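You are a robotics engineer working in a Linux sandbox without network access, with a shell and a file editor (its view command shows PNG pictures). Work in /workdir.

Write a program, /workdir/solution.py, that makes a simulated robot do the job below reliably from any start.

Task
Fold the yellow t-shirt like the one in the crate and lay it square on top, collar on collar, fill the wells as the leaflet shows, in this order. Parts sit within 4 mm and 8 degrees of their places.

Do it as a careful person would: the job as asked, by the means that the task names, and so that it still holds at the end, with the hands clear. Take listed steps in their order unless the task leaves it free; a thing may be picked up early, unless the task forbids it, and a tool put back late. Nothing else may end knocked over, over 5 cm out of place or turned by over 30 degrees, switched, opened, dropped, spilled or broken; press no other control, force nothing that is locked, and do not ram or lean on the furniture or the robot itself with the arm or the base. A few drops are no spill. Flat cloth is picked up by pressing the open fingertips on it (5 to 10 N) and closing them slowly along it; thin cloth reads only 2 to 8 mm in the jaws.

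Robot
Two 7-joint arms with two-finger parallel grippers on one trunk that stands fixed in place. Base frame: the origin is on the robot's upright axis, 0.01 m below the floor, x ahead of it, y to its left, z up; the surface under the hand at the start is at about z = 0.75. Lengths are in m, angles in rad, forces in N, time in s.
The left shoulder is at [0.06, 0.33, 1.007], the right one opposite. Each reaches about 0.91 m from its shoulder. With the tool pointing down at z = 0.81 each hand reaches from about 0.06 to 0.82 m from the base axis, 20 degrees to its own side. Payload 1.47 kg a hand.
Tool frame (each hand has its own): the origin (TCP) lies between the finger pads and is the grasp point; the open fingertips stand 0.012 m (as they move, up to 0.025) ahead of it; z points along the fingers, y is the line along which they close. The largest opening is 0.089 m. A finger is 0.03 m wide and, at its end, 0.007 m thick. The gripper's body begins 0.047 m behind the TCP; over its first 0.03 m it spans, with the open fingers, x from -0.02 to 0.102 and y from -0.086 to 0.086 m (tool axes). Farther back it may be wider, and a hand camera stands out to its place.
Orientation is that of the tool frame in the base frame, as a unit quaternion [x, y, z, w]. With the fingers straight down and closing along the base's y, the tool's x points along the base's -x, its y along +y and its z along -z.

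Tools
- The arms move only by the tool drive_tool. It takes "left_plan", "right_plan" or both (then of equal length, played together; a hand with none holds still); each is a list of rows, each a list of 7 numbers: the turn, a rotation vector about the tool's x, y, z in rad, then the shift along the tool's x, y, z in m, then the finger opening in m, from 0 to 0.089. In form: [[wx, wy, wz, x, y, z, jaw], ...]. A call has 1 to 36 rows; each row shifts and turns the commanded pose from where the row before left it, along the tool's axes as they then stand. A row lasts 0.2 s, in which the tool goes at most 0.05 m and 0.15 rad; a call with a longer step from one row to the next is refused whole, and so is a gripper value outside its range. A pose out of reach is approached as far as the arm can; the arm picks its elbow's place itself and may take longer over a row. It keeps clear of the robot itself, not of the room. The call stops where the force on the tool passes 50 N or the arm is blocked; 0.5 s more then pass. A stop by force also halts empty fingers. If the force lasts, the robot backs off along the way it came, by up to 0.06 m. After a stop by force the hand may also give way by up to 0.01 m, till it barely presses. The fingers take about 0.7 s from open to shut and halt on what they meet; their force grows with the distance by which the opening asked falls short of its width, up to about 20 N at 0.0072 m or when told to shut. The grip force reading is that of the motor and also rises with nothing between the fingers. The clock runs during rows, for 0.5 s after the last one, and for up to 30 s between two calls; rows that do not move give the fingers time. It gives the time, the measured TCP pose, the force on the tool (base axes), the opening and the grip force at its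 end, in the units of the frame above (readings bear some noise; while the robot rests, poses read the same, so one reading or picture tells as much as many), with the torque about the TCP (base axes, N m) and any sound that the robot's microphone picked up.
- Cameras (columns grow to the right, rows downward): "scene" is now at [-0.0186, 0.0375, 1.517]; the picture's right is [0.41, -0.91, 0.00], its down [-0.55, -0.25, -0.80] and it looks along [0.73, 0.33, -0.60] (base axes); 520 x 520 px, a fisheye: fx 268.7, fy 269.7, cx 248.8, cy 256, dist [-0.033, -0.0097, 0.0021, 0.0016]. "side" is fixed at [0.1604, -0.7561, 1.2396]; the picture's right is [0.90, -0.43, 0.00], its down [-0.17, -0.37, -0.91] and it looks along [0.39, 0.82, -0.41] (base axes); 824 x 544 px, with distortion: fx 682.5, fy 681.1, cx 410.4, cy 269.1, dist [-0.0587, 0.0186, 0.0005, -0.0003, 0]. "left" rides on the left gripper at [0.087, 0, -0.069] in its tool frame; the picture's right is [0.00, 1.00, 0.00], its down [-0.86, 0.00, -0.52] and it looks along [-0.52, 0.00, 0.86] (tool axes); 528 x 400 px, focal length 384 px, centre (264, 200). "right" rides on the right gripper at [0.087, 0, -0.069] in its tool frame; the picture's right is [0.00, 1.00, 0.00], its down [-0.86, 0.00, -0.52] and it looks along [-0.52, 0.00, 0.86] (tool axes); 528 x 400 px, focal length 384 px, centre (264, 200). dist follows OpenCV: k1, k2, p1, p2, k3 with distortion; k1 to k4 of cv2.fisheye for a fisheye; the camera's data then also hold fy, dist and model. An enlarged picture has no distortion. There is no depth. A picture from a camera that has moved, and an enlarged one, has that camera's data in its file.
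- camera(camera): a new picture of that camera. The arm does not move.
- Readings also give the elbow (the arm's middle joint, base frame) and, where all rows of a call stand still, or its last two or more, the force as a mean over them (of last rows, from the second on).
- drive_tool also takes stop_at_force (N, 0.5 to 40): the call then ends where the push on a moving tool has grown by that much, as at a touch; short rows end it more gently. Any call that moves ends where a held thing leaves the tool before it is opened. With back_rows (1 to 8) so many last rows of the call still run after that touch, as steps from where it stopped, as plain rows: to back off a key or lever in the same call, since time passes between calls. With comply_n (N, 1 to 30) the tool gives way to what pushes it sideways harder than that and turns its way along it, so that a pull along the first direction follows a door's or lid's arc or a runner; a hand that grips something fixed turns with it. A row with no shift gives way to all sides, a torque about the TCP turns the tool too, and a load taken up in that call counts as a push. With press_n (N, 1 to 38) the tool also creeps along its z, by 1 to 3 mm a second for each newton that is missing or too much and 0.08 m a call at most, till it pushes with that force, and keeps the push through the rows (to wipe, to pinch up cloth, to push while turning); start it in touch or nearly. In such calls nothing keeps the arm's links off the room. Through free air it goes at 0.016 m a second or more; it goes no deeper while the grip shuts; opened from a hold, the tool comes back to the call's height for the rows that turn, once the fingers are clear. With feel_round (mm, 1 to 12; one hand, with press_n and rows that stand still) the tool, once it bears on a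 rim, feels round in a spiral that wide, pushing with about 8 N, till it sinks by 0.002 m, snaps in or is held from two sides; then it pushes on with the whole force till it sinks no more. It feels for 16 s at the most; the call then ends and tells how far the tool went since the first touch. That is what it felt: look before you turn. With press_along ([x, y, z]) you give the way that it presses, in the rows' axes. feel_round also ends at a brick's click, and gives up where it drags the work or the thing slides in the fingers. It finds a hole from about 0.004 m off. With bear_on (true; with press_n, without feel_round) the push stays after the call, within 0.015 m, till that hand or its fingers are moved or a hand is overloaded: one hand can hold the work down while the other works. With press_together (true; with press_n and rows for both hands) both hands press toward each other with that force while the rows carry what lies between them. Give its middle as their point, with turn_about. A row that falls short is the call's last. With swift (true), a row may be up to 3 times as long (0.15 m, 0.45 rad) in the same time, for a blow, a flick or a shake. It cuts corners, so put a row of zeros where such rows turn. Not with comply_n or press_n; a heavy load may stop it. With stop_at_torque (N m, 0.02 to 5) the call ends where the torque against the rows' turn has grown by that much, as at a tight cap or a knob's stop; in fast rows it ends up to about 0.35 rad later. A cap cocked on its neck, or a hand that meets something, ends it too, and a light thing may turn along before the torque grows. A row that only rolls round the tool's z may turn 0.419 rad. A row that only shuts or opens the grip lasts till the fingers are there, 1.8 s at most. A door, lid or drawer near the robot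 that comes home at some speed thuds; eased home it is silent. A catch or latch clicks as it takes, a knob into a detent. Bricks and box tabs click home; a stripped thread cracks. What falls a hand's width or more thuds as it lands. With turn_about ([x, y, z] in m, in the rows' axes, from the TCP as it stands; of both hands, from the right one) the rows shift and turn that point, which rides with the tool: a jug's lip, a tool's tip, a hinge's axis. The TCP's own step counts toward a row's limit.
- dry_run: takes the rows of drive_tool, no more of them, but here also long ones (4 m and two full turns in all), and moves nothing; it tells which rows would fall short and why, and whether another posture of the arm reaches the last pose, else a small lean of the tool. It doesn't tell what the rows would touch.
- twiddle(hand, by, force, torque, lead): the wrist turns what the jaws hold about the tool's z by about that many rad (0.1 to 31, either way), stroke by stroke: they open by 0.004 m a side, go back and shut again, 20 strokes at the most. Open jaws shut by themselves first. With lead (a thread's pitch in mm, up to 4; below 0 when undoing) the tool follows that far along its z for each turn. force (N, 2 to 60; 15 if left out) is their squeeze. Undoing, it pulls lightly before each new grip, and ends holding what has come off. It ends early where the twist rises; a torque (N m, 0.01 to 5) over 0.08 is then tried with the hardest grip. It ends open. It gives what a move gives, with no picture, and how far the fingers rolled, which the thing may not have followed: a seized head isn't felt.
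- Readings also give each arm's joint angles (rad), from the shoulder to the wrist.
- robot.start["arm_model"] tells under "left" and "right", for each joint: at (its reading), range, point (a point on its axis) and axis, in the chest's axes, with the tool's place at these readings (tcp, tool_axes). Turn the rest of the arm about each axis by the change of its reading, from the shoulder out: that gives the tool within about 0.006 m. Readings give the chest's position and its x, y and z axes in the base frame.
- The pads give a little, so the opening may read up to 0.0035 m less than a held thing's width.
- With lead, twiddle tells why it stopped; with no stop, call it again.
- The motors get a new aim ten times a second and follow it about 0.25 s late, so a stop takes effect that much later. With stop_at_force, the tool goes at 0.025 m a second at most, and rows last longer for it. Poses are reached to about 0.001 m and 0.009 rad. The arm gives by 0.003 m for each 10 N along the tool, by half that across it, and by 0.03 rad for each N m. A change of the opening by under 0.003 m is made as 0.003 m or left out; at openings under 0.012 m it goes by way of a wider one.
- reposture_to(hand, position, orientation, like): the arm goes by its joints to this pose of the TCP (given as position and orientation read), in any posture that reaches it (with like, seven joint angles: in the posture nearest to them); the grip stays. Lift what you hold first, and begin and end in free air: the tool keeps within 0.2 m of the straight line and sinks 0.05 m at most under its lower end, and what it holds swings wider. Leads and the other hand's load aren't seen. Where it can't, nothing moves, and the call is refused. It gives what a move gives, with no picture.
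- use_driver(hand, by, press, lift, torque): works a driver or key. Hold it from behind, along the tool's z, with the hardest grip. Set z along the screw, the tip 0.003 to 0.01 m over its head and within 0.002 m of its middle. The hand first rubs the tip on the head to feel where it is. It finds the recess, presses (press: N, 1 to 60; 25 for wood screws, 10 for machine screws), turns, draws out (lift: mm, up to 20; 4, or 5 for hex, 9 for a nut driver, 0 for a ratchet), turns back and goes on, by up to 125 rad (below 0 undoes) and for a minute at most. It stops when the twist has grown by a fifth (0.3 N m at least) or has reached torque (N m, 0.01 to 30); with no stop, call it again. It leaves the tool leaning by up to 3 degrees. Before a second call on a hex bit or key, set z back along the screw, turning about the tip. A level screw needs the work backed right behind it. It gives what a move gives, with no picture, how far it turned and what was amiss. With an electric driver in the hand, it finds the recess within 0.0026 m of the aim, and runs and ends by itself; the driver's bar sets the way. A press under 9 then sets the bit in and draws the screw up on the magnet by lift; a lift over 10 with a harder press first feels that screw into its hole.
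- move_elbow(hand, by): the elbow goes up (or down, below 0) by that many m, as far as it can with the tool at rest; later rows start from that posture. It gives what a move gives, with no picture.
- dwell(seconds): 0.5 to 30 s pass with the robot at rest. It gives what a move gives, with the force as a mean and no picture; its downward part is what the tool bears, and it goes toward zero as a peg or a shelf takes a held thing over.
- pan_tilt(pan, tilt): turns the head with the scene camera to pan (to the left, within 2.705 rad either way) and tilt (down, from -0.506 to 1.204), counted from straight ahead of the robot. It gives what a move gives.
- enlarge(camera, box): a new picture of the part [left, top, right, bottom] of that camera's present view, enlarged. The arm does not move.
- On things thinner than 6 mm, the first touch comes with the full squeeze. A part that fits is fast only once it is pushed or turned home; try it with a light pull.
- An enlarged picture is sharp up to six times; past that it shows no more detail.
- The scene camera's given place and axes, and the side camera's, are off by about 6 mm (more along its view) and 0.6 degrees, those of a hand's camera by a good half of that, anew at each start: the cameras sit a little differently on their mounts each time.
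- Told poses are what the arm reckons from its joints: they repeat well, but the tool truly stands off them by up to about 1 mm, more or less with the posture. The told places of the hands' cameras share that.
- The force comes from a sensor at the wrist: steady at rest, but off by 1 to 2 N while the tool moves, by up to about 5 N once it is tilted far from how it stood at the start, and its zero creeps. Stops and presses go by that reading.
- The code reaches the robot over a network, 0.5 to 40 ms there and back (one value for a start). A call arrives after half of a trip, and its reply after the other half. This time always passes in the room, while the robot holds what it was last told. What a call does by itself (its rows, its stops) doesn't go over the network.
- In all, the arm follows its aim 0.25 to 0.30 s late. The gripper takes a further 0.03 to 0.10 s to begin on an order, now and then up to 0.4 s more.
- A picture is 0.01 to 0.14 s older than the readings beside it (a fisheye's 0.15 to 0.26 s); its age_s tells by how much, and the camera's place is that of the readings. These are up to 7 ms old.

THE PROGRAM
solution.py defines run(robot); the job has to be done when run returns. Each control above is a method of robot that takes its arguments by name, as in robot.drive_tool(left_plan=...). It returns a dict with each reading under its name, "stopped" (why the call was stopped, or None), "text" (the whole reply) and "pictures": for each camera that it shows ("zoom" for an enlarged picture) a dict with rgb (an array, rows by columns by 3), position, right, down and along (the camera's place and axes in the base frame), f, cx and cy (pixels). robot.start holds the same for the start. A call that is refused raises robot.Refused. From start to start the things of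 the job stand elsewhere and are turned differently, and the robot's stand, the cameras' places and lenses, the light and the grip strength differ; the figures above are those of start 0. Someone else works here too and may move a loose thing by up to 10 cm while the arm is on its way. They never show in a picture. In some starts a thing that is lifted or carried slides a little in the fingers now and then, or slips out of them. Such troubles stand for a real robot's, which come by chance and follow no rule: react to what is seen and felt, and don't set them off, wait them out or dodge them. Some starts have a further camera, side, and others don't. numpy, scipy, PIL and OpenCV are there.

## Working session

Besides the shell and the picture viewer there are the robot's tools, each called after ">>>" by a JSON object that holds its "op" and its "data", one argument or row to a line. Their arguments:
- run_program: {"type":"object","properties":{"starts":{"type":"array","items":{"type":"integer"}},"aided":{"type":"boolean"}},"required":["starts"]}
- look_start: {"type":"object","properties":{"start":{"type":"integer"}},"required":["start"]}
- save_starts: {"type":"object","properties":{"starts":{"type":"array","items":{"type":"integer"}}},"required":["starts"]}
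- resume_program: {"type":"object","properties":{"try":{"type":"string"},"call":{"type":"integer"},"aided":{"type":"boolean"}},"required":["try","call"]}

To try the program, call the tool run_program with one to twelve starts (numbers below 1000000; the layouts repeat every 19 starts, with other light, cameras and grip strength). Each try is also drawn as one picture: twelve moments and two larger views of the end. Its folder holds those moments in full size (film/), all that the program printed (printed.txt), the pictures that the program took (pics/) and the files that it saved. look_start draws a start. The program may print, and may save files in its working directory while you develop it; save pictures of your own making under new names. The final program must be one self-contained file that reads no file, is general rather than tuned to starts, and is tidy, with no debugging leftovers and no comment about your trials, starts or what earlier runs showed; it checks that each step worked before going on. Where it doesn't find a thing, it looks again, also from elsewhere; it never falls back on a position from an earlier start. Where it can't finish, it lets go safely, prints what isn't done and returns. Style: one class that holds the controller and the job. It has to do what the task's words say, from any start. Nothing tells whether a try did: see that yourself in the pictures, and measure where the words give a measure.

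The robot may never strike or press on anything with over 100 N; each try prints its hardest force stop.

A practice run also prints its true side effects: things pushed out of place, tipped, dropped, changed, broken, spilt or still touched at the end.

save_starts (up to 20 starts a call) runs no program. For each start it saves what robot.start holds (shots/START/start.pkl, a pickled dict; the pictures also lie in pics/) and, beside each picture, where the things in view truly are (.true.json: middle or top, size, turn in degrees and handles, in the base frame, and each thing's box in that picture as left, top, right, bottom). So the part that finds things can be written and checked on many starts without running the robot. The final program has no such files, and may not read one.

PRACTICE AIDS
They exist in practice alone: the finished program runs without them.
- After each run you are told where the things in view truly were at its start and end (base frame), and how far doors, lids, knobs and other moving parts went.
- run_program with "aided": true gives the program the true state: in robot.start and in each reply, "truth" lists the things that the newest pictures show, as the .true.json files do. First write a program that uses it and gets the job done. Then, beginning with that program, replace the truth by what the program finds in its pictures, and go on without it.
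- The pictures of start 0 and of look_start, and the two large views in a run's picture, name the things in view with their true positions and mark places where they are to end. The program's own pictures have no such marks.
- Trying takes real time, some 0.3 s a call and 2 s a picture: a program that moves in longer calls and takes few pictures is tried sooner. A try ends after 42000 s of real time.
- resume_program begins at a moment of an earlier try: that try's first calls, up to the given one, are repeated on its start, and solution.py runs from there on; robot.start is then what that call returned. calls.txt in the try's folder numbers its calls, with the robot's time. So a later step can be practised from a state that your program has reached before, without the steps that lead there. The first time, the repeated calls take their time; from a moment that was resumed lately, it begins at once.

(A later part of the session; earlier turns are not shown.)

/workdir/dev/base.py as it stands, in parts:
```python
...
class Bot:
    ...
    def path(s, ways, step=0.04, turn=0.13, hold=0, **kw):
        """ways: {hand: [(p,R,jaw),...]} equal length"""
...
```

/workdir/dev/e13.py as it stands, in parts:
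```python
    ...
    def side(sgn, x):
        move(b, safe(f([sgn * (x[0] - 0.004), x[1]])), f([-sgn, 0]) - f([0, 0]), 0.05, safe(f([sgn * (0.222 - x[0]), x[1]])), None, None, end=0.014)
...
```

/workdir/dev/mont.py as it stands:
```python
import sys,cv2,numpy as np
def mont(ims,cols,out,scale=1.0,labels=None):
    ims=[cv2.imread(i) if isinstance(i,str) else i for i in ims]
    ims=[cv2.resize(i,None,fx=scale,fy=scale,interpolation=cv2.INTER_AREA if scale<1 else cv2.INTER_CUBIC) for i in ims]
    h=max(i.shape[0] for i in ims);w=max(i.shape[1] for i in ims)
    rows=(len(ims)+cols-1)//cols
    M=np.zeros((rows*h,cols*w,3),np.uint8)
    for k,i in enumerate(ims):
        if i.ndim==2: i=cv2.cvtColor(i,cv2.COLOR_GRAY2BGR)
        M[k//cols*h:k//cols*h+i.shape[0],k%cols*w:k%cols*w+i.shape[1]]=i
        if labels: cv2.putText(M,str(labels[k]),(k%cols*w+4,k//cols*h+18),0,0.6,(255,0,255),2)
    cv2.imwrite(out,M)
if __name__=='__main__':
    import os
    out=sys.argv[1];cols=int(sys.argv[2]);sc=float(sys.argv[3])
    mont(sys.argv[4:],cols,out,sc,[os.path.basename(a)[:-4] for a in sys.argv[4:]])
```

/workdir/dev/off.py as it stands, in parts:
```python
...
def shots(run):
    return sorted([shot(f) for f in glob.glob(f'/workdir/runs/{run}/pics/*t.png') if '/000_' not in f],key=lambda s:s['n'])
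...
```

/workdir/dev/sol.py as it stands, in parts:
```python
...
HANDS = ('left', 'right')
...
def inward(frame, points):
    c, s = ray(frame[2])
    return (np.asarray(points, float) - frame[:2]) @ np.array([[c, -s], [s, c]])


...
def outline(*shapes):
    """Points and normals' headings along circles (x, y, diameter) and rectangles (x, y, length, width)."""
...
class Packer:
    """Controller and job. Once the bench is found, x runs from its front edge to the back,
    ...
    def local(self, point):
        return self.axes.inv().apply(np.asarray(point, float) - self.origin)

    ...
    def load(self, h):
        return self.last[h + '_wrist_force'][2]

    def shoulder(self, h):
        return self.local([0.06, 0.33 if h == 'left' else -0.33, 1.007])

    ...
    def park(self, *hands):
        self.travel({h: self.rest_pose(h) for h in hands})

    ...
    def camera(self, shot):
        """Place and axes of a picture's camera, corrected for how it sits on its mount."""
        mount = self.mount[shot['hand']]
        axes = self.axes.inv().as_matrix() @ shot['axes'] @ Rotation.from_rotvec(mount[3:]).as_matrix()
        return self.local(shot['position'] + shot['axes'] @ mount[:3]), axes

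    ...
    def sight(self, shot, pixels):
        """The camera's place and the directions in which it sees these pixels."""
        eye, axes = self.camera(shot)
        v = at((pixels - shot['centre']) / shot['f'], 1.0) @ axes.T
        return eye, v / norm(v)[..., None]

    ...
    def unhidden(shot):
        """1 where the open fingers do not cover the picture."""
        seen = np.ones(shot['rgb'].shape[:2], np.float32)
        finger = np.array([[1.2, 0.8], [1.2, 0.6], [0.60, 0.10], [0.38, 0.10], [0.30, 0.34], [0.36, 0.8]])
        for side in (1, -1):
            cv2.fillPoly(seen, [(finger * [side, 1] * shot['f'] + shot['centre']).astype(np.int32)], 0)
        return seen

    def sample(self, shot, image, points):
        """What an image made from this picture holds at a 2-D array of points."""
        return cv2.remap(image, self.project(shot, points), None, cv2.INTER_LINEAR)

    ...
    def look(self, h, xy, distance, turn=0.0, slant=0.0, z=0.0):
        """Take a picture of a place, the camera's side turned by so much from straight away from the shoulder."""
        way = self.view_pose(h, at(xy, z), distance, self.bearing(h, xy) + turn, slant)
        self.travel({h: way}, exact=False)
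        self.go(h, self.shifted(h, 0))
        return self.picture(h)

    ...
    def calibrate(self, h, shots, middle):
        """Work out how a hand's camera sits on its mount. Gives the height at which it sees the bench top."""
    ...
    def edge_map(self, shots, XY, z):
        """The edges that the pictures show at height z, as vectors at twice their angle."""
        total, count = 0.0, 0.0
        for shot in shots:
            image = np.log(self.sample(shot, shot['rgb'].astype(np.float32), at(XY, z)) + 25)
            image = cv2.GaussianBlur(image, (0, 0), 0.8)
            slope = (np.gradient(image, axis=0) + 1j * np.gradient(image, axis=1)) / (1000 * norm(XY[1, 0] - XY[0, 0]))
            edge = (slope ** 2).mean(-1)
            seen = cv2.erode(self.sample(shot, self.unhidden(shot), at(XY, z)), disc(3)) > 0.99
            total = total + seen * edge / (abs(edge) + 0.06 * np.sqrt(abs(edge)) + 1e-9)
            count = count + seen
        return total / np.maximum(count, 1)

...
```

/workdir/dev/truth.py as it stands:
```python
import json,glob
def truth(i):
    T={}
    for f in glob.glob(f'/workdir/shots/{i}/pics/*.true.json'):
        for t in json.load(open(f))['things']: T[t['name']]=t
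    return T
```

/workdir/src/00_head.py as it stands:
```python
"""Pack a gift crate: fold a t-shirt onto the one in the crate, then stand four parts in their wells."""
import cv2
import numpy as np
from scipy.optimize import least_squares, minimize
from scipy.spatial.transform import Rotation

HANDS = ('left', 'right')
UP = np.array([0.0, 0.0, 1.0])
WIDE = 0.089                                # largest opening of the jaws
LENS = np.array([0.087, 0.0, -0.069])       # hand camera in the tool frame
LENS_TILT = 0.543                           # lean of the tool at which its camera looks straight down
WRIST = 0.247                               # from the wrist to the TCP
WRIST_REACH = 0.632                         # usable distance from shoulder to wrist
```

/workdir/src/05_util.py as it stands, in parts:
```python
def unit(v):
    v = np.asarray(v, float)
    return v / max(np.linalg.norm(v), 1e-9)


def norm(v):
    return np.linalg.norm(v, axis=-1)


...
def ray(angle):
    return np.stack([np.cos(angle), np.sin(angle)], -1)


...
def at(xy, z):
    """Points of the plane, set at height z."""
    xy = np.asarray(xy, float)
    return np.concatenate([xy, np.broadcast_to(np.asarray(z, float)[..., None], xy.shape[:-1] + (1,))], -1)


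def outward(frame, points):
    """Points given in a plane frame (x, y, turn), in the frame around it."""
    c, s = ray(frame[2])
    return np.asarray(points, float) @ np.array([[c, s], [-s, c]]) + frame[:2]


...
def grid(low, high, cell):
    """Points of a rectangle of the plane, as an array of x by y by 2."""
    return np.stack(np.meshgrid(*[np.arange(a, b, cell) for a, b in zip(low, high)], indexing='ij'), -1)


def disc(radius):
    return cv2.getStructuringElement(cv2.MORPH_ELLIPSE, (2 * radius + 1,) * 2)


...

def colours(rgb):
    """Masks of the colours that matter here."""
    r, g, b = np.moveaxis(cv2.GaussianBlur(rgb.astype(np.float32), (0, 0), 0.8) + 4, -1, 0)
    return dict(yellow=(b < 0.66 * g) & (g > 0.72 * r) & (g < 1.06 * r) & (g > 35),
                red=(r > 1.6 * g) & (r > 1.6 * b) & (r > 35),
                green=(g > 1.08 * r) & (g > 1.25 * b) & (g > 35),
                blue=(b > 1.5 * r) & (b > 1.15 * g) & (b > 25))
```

View /workdir/tmp/a.png

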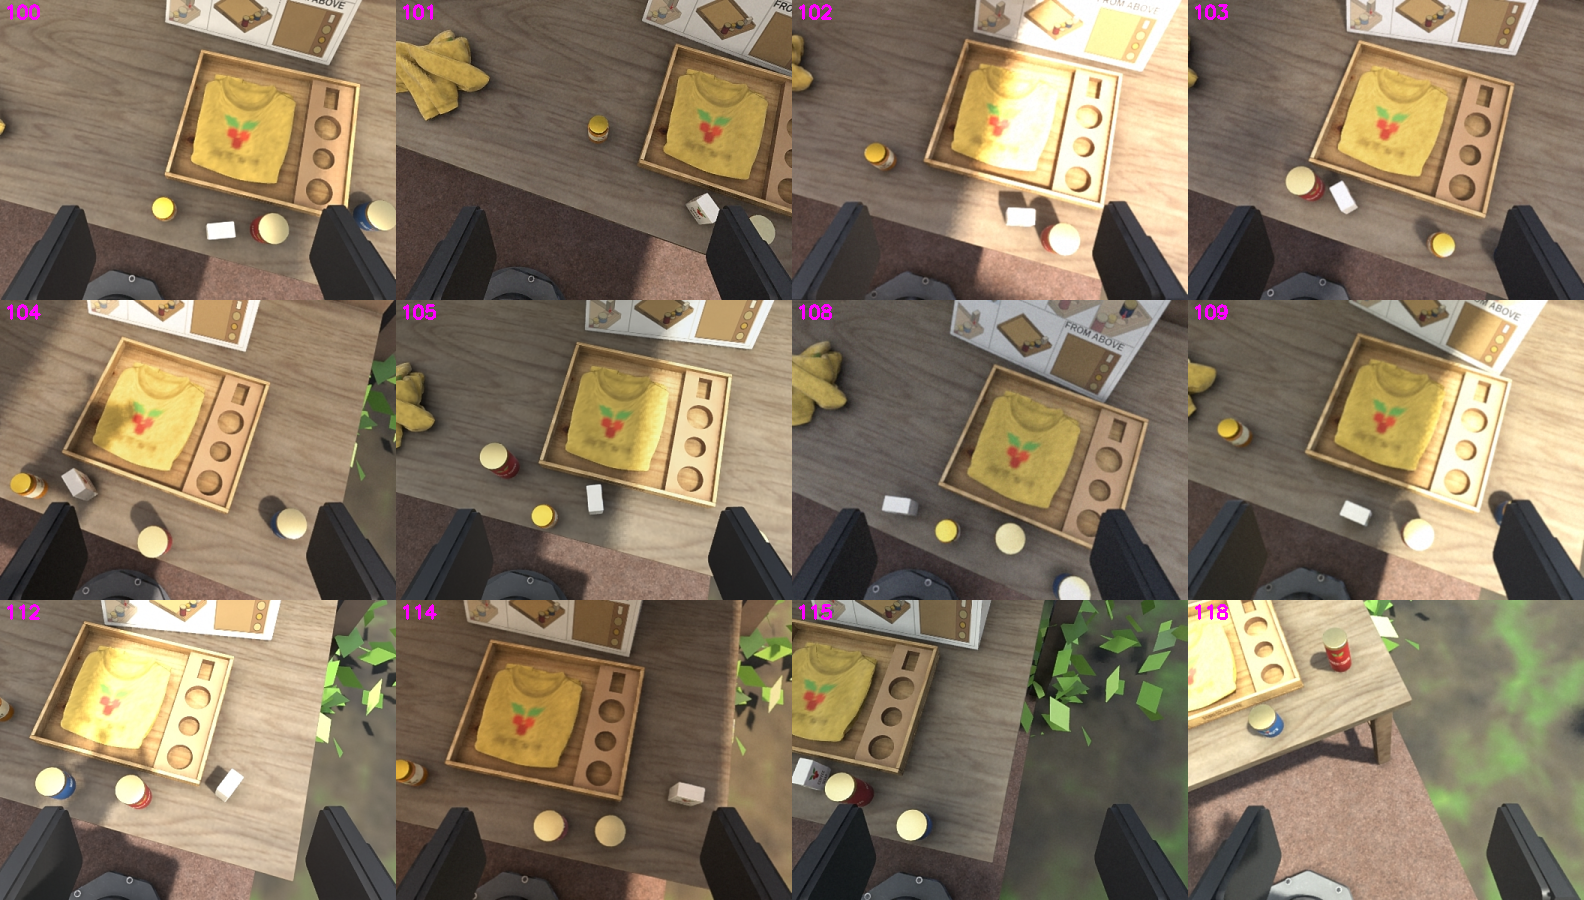

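```bash
cd /workdir && python3 - <<'E'
s=open('src/00_head.py').read().rstrip()+'''

CRATE = (0.0, 0.0, 0.311, 0.371)            # shapes in the crate's frame: x away from the robot, y to the left
CRATE_INSIDE = (0.0, 0.0, 0.295, 0.355)
RIM, STRIP, FLOOR = 0.036, 0.027, 0.008     # heights of the crate's rim, the top of its wells and its floor
PILE, PILE_TOP = (0.0, 0.05, 0.244, 0.215), 0.029

# In the leaflet's order: footprint, outline of the top, height, colour of the side, and the well.
Part = namedtuple('Part', 'size top height colour well')
PARTS = {'coffee tin': Part((0.052,), (0.052,), 0.095, 'red', (-0.1085, -0.1306, 0.054)),
         'honey jar': Part((0.044,), (0.0385,), 0.065, 'amber', (-0.036, -0.1306, 0.046)),
         'nut tin': Part((0.056,), (0.056,), 0.056, 'blue', (0.0362, -0.1306, 0.058)),
         'soap carton': Part((0.05, 0.028), (0.05, 0.028), 0.07, 'white', (0.1093, -0.1306, 0.052, 0.03))}


'''
s=s.replace("import cv2","from collections import namedtuple\n\nimport cv2")
open('src/00_head.py','w').write(s)
s=open('src/05_util.py').read()
s=s[:s.index("def colours")]+'''def colours(rgb):
    """Masks of the colours that matter here. In the sun, yellow is clipped in red and green."""
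    r, g, b = np.moveaxis(rgb.astype(np.float32) + 4, -1, 0)
    return dict(yellow=((b < 0.68 * g) & (g > 0.72 * r) & (g < 1.06 * r) & (g > 35)) | ((g > 250) & (b < 0.85 * g)),
                red=(r > 1.45 * g) & (r > 1.45 * b) & (g < 1.3 * b) & (r > 35),
                amber=(b < 0.72 * g) & (g < 1.02 * r) & (r > 35),
                green=(g > 1.06 * r) & (g > 1.2 * b) & (g > 35),
                blue=(b > 1.3 * r) & (b > 1.1 * g) & (b > 25),
                white=(b > 0.78 * r) & (b < 1.3 * r) & (g > 60))


'''
open('src/05_util.py','w').write(s)
E
cat > src/24_fit.py <<'E'

    def edge_map(self, shots, XY, z):
        """The edges that the pictures show at height z, as vectors at twice their angle."""
        total, count = 0.0, 0.0
        for shot in shots:
            image = cv2.GaussianBlur(shot['rgb'].astype(np.float32), (0, 0), 0.5)
            image = cv2.GaussianBlur(np.log(self.sample(shot, image, at(XY, z)) + 25), (0, 0), 0.7)
            edge = ((np.gradient(image, axis=0) + 1j * np.gradient(image, axis=1)) ** 2).mean(-1)
            seen = cv2.erode(self.sample(shot, self.unhidden(shot), at(XY, z)), disc(3)) > 0.99
            total = total + seen * edge / (abs(edge) + 0.06 * np.sqrt(abs(edge)) + 1e-9)
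            count = count + seen
        return np.dstack([total.real, total.imag]).astype(np.float32) / np.maximum(count, 1, dtype=np.float32)[..., None]

    def matches(self, shots, shape, z, guess, span, turns=(0.0,), cell=0.001):
        """Frames near guess in which a level outline at height z lies on edges, best first, with scores up to 1."""
        points, normals = shape
        extent = int(norm(points).max() / cell) + 2
        reach = (extent + 4) * cell + np.asarray(span)
        XY = grid(guess[:2] - reach, guess[:2] + reach, cell)
        edges = self.edge_map(shots, XY, z)

        def everywhere(turn):
            kernel = np.zeros((2 * extent + 1, 2 * extent + 1, 2), np.float32)
            index = np.round(outward(np.array([extent, extent, turn]), points / cell)).astype(int)
            np.add.at(kernel, tuple(index.T), ray(2 * (normals + turn)) / len(points))
            return sum(cv2.filter2D(edges[..., k], -1, kernel[..., k], borderType=cv2.BORDER_CONSTANT) for k in (0, 1))

        def around(places, turn):
            index = (places[:, None] + outward(np.array([0, 0, turn]), points) - XY[0, 0]) / cell
            found = cv2.remap(edges, index[..., ::-1].astype(np.float32), None, cv2.INTER_CUBIC)
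            return (found * ray(2 * (normals + turn))).sum(-1).mean(-1)

        table = np.array([everywhere(guess[2] + turn) for turn in turns]) * (abs(XY - guess[:2]) <= span).all(-1)
        while True:
            k, i, j = np.unravel_index(table.argmax(), table.shape)
            table[:, norm(XY - XY[i, j]) < 0.012] = -1
            places = XY[i, j] + grid([-1.5, -1.5], [1.6, 1.6], 0.15).reshape(-1, 2) * cell
            fine = guess[2] + turns[k] + (np.linspace(-1, 1, 21) * (turns[1] - turns[0]) if len(turns) > 1 else np.zeros(1))
            scores = np.array([around(places, turn) for turn in fine])
            k, i = np.unravel_index(scores.argmax(), scores.shape)
            yield np.array([*places[i], fine[k]]), scores.max()

    def find_part(self, name, shots, near, span, base=0.0):
        """The frame in which the pictures show a part standing at height base, or None."""
        part = PARTS[name]
        top, (side, normals) = outline((0, 0, *part.top)), outline((0, 0, *part.size))
        turns = np.arange(0, np.pi, 0.1) if len(part.size) > 1 else (0.0,)
        best, found = 0.25, None
        for frame, score in islice(self.matches(shots, top, base + part.height, at(near, 0.0), span, turns), 12):
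            walls, lids, rings = [], [], []
            for shot in shots:
                facing = ray(normals + frame[2]) @ unit(self.camera(shot)[0] - at(frame[:2], part.height))[:2] > 0.12
                foot = outward(frame, side[facing])
                walls += [self.pixels(shot, at(foot, base + share * part.height)) for share in (0.35, 0.55, 0.75)]
                lids += [self.pixels(shot, at(outward(frame, top[0] * k), base + part.height)) for k in (0.3, 0.6, 0.8)]
                rings += [self.pixels(shot, at(outward(frame, top[0] * 1.35), base + part.height))]
            walls, lids, rings = map(np.concatenate, (walls, lids, rings))
            sides = lids if part.colour in ('white', 'amber') else walls
            if len(sides) < 10 or len(lids) < 100:
                continue
            brighter = (rings.sum(-1) < np.percentile(lids.sum(-1), 15)).mean()
            merit = score * min(1.0, colours(sides)[part.colour].mean() / (0.95 if sides is lids else 0.4)) * (0.5 + 0.5 * brighter)
            self.dbg.append((round(float(merit), 2), round(float(score), 2), np.round(frame, 3)))
            if merit > best:
                best, found = merit, frame
        return found

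    def pixels(self, shot, points):
        """The colours of those of the points that a picture shows."""
        if not len(points):
            return np.zeros((0, 3))
        shown = self.sample(shot, self.unhidden(shot), points[None])[0] > 0.99
        return self.sample(shot, shot['rgb'], points[None])[0, shown].astype(float)
E
sed -i 's/^from collections import namedtuple/from collections import namedtuple\nfrom itertools import islice/' src/00_head.py
cat > src/20_see.py <<'E'

    # ------------------------------------------------------------------ finding the bench, the crate and the parts

    def find_crate(self, shots, guess, span, turn, cell):
        shape = outline(CRATE, CRATE, CRATE_INSIDE, CRATE_INSIDE, *(part.well for part in PARTS.values()))
        return next(self.matches(shots, shape, RIM, guess, span, np.arange(-turn, turn + 1e-6, 8 * cell), cell))

    def search(self):
        """Look round with both hands until the crate shows. Gives its rough frame."""
        for h, bearings in (('right', (0.3, -0.3)), ('left', (-0.4, 0.1)), ('right', (0.8, -0.9)), ('left', (0.7, -0.9))):
            for bearing in bearings:
                middle = self.shoulder(h)[:2] + 0.64 * ray(bearing)
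                frame, score = self.find_crate([self.look(h, middle, 0.64, slant=0.3)], at(middle, 0.0), 0.35, 1.1, 0.003)
                if score > 0.33:
                    return frame
            self.park(h)
        raise RuntimeError('the crate is nowhere in sight')
E
cat > tmp/v.py <<'E'
import sys;sys.path.insert(0,'dev')
from off import *
import time
for run in sorted(glob.glob('runs/020*'))+sorted(glob.glob('runs/017*')):
    s=int(run.split('start')[1]);b=Packer(Fake);T=truth(s if s not in(101,0) else s%19 or 19);c=T['gift crate'];F=np.array([*c['centre'][:2],np.radians(c['yaw']+90)])
    S=shots(run[5:]);o=[]
    for sh in S[:8 if s in(102,112) else 3 if s%19==4 else 1]:
        e,d=b.sight(sh,sh['centre']);m=(e-d*e[2]/d[2])[:2];t0=time.time()
        f,q=b.find_crate([sh],at(m,0.),0.35,1.1,0.003);o.append('%.2f %s'%(q,np.round((f-F)*1000).astype(int)))
    print(s,*o,round(time.time()-t0,1))
E
python3 tmp/v.py
```

```text
100 0.50 [ -2   3 -22] 1.5
101 0.21 [ 0  8 -2] 1.4
102 0.60 [-2  2 -5] 0.43 [-4  0  3] 0.52 [ 1 -1  3] 0.13 [ 66 870  15] 0.16 [-49 362   5] 0.12 [-192 -476  951] 0.17 [-191 1255   19] 0.42 [ -5  -3 -14] 1.3
103 0.69 [ -2   2 -15] 1.4
104 0.63 [-4 -1 -1] 1.3
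105 0.53 [-7  0  4] 1.4
108 0.41 [-10  11  -7] 1.4
109 0.61 [  3  11 -11] 1.4
112 0.64 [-1  4 -9] 0.17 [ 117 -370  257] 0.57 [-10  16   3] 0.14 [-76 765 178] 0.29 [ -2   5 -17] 0.08 [  -4 -856 1037] 0.18 [-182  864   -7] 0.46 [-11  11   5] 1.3
114 0.70 [-3  0  1] 1.3
115 0.51 [-6 -2 13] 1.4
118 0.16 [  157  -201 -1745] 0.09 [ -209 -1005     2] 0.53 [ -3   3 -39] 1.5
0 0.70 [3 2 8] 1.5
1 0.48 [-12 -11   1] 1.5
10 0.58 [  5   4 -20] 1.5
13 0.41 [ -3   6 -12] 1.5
14 0.59 [ -9  -3 -11] 1.5
2 0.65 [-3  3 -1] 1.5
4 0.17 [ 172 -338  112] 0.05 [   59 -1231    16] 0.25 [-20 -21  74] 1.5
6 0.20 [-4  0  3] 1.6
7 0.66 [ 2 -1 -5] 1.6
8 0.64 [  4   4 -24] 1.6
```

```bash
cd /workdir && python3 - <<'E'
s=open('src/20_see.py').read()
s=s.replace('''                if score > 0.33:
''','''                if 0.17 < score < 0.4:
                    frame, score = self.find_crate([self.look(h, frame[:2], 0.6, slant=0.2)], frame, 0.1, 0.3, 0.003)
                if score > 0.3:
''')
s+='''
    def find_front_edge(self, shots):
        """A frame on the bench's front edge, with x across it."""
        along = np.arange(-0.45, 0.45, 0.003)
        line = np.stack([0 * along, along], -1), 0 * along
        return next(self.matches(shots, line, 0.0, np.zeros(3), (0.07, 0.002), np.arange(-0.1, 0.1, 0.004), 0.002))
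'''
open('src/20_see.py','w').write(s)
E
cat >> dev/off.py <<'E'
def cal20(s):
    D=pickle.load(open(f'/workdir/runs/020_start{s}/d.pkl','rb'));b=Packer(Fake);F=D['F'];T=truth(s if s!=101 else 6)
    b.origin[:2] = outward(F, [-0.28, 0.185]); b.axes = Rotation.from_euler('z', F[2])
    Z=[b.calibrate(h,D[h],D['t'+h]) for h in HANDS]
    b.origin[2]+=np.mean(Z)
    return b,D,T,Z
E
cat > tmp/v.py <<'E'
import sys;sys.path.insert(0,'dev')
from off import *
import time
for s in [100, 101, 103, 104, 105, 108, 109, 114, 115, 118]:
    b,D,T,Z=cal20(s);c=T['gift crate'];tf=lambda t,a=90:np.array([*b.local(t['centre'])[:2],np.radians(t['yaw']+a)-D['F'][2]]);mm=lambda x:np.round(np.array(x)*1000,1)
    S=D['left']+D['right'];W=D['sweepleft']+D['sweepright']
    f,q=b.find_crate(S+W,np.array([.28,-.185,0]),0.03,0.08,0.001);e,eq=b.find_front_edge(S)
    print(s,'z',mm(np.array(Z)+0.745-c['foot_top_z'][0]),'mz',mm([b.mount[h][2] for h in HANDS]),'crate',mm(f-tf(c)),round(q,2),'edge',round(eq,2),mm(inward(e,f[:2])[0]),mm(f[2]-e[2]))
    o=[]
    for n in PARTS:
        b.dbg=[];p=b.find_part(n,W,np.array([.18,-.15]),(.2,.45))
        d=None if p is None else mm((p-tf(T[n],0))[:2])
        o.append('%s %s'%(d,[x[:2] for x in sorted(b.dbg,key=lambda x:-x[0])[:2]]))
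    print('    ',*o)
E
time python3 tmp/v.py
```

```text
100 z [0.8 0.1] mz [-9.   0.6] crate [ 0.1  0.1 -3. ] 0.45 edge 0.64 283.1 -3.2
     [ 0.6 -0.5] [(0.74, 0.79), (0.14, 0.24)] [-0.2  0.1] [(0.65, 0.7), (0.18, 0.25)] [ 0.4 -0.1] [(0.44, 0.53), (0.07, 0.22)] [-0.2  0.9] [(0.71, 0.71), (0.13, 0.31)]
101 z [3.8 3.8] mz [ 1.9 -0.5] crate [-0.2 -0.7  2.3] 0.4 edge 0.67 283.5 -2.4
     [ 1.4 -0.7] [(0.82, 0.82), (0.23, 0.25)] [0.1 0.1] [(0.59, 0.66), (0.16, 0.31)] [ 0.4 -1.3] [(0.72, 0.72), (0.13, 0.23)] [ 0.4 -0.2] [(0.81, 0.81), (0.3, 0.41)]
103 z [-1.6  0.3] mz [-1.7  3.6] crate [-2.   2.5 -3.3] 0.46 edge 0.72 283.0 4.8
     [-1.8  1.7] [(0.68, 0.7), (0.0, 0.58)] [-1.1  0.5] [(0.7, 0.71), (0.13, 0.25)] [-1.4  1.1] [(0.75, 0.75), (0.18, 0.25)] [-0.9  2.2] [(0.69, 0.69), (0.29, 0.32)]
104 z [0.6 2.3] mz [0.  1.9] crate [-0.3 -0.2  0.3] 0.48 edge 0.62 282.9 -3.6
     [0.1 0.7] [(0.64, 0.64), (0.0, 0.5)] [0.2 0.8] [(0.65, 0.7), (0.21, 0.24)] [-0.7  0.5] [(0.45, 0.54), (0.26, 0.28)] [-0.1  0.9] [(0.67, 0.67), (0.08, 0.38)]
105 z [-0.1 -0.5] mz [2.9 1.6] crate [-0.7  0.7 -2.4] 0.43 edge 0.67 282.6 -0.8
     [-0.4  0.8] [(0.74, 0.74), (0.0, 0.33)] [0.1 0.6] [(0.75, 0.75), (0.14, 0.24)] [0.5 0.5] [(0.62, 0.72), (0.02, 0.22)] [-0.2  0.4] [(0.73, 0.73), (0.0, 0.59)]
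108 z [ 0.9 -2. ] mz [1.6 1.1] crate [-1.8  0.3 -7.9] 0.44 edge 0.68 282.7 -5.6
     [-1.1  0.2] [(0.53, 0.75), (0.1, 0.18)] [-0.   0.9] [(0.49, 0.72), (0.23, 0.29)] [0.1 0.7] [(0.81, 0.81), (0.0, 0.38)] [0.3 0.4] [(0.71, 0.72), (0.28, 0.34)]
109 z [-0. -0.] mz [1.2 4.8] crate [-1.1  1.9 -9.4] 0.45 edge 0.67 285.0 -4.4
     [-0.5  1.3] [(0.44, 0.58), (0.0, 0.26)] [-0.4  1.2] [(0.44, 0.53), (0.21, 0.26)] [-1.   1.9] [(0.3, 0.45), (0.06, 0.21)] [-0.6  2.1] [(0.69, 0.69), (0.28, 0.32)]
114 z [0.3 1.5] mz [-7.9  0.3] crate [-0.5 -0.5  2.3] 0.48 edge 0.69 282.8 -2.8
     [ 0.8 -0.5] [(0.77, 0.77), (0.0, 0.34)] [-0.6  0.4] [(0.64, 0.7), (0.22, 0.26)] [ 0.8 -0.1] [(0.76, 0.76), (0.0, 0.35)] [-0.8  0.2] [(0.72, 0.72), (0.17, 0.35)]
115 z [-0.5 -0.1] mz [-6.  2.] crate [-0.5 -0.2 -6. ] 0.46 edge 0.58 283.7 -5.2
     [ 0.7 -0.2] [(0.74, 0.74), (0.01, 0.21)] [-1.2 -0.3] [(0.5, 0.67), (0.23, 0.27)] [-0.2  0.2] [(0.78, 0.78), (0.18, 0.2)] [0.8 0.5] [(0.71, 0.71), (0.33, 0.36)]
118 z [ 1.4 -0.6] mz [-3.9 -3. ] crate [-7.8  1.1 -1. ] 0.35 edge 0.61 274.9 5.6
     [-0.3  0.4] [(0.4, 0.49), (0.0, 0.42)] [0.1 0.5] [(0.73, 0.76), (0.22, 0.26)] [ 0.4 -0.9] [(0.74, 0.74), (0.16, 0.21)] [0.7 0.5] [(0.69, 0.69), (0.15, 0.28)]
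real	1m22.823s
user	1m27.563s
sys	0m3.180s
```

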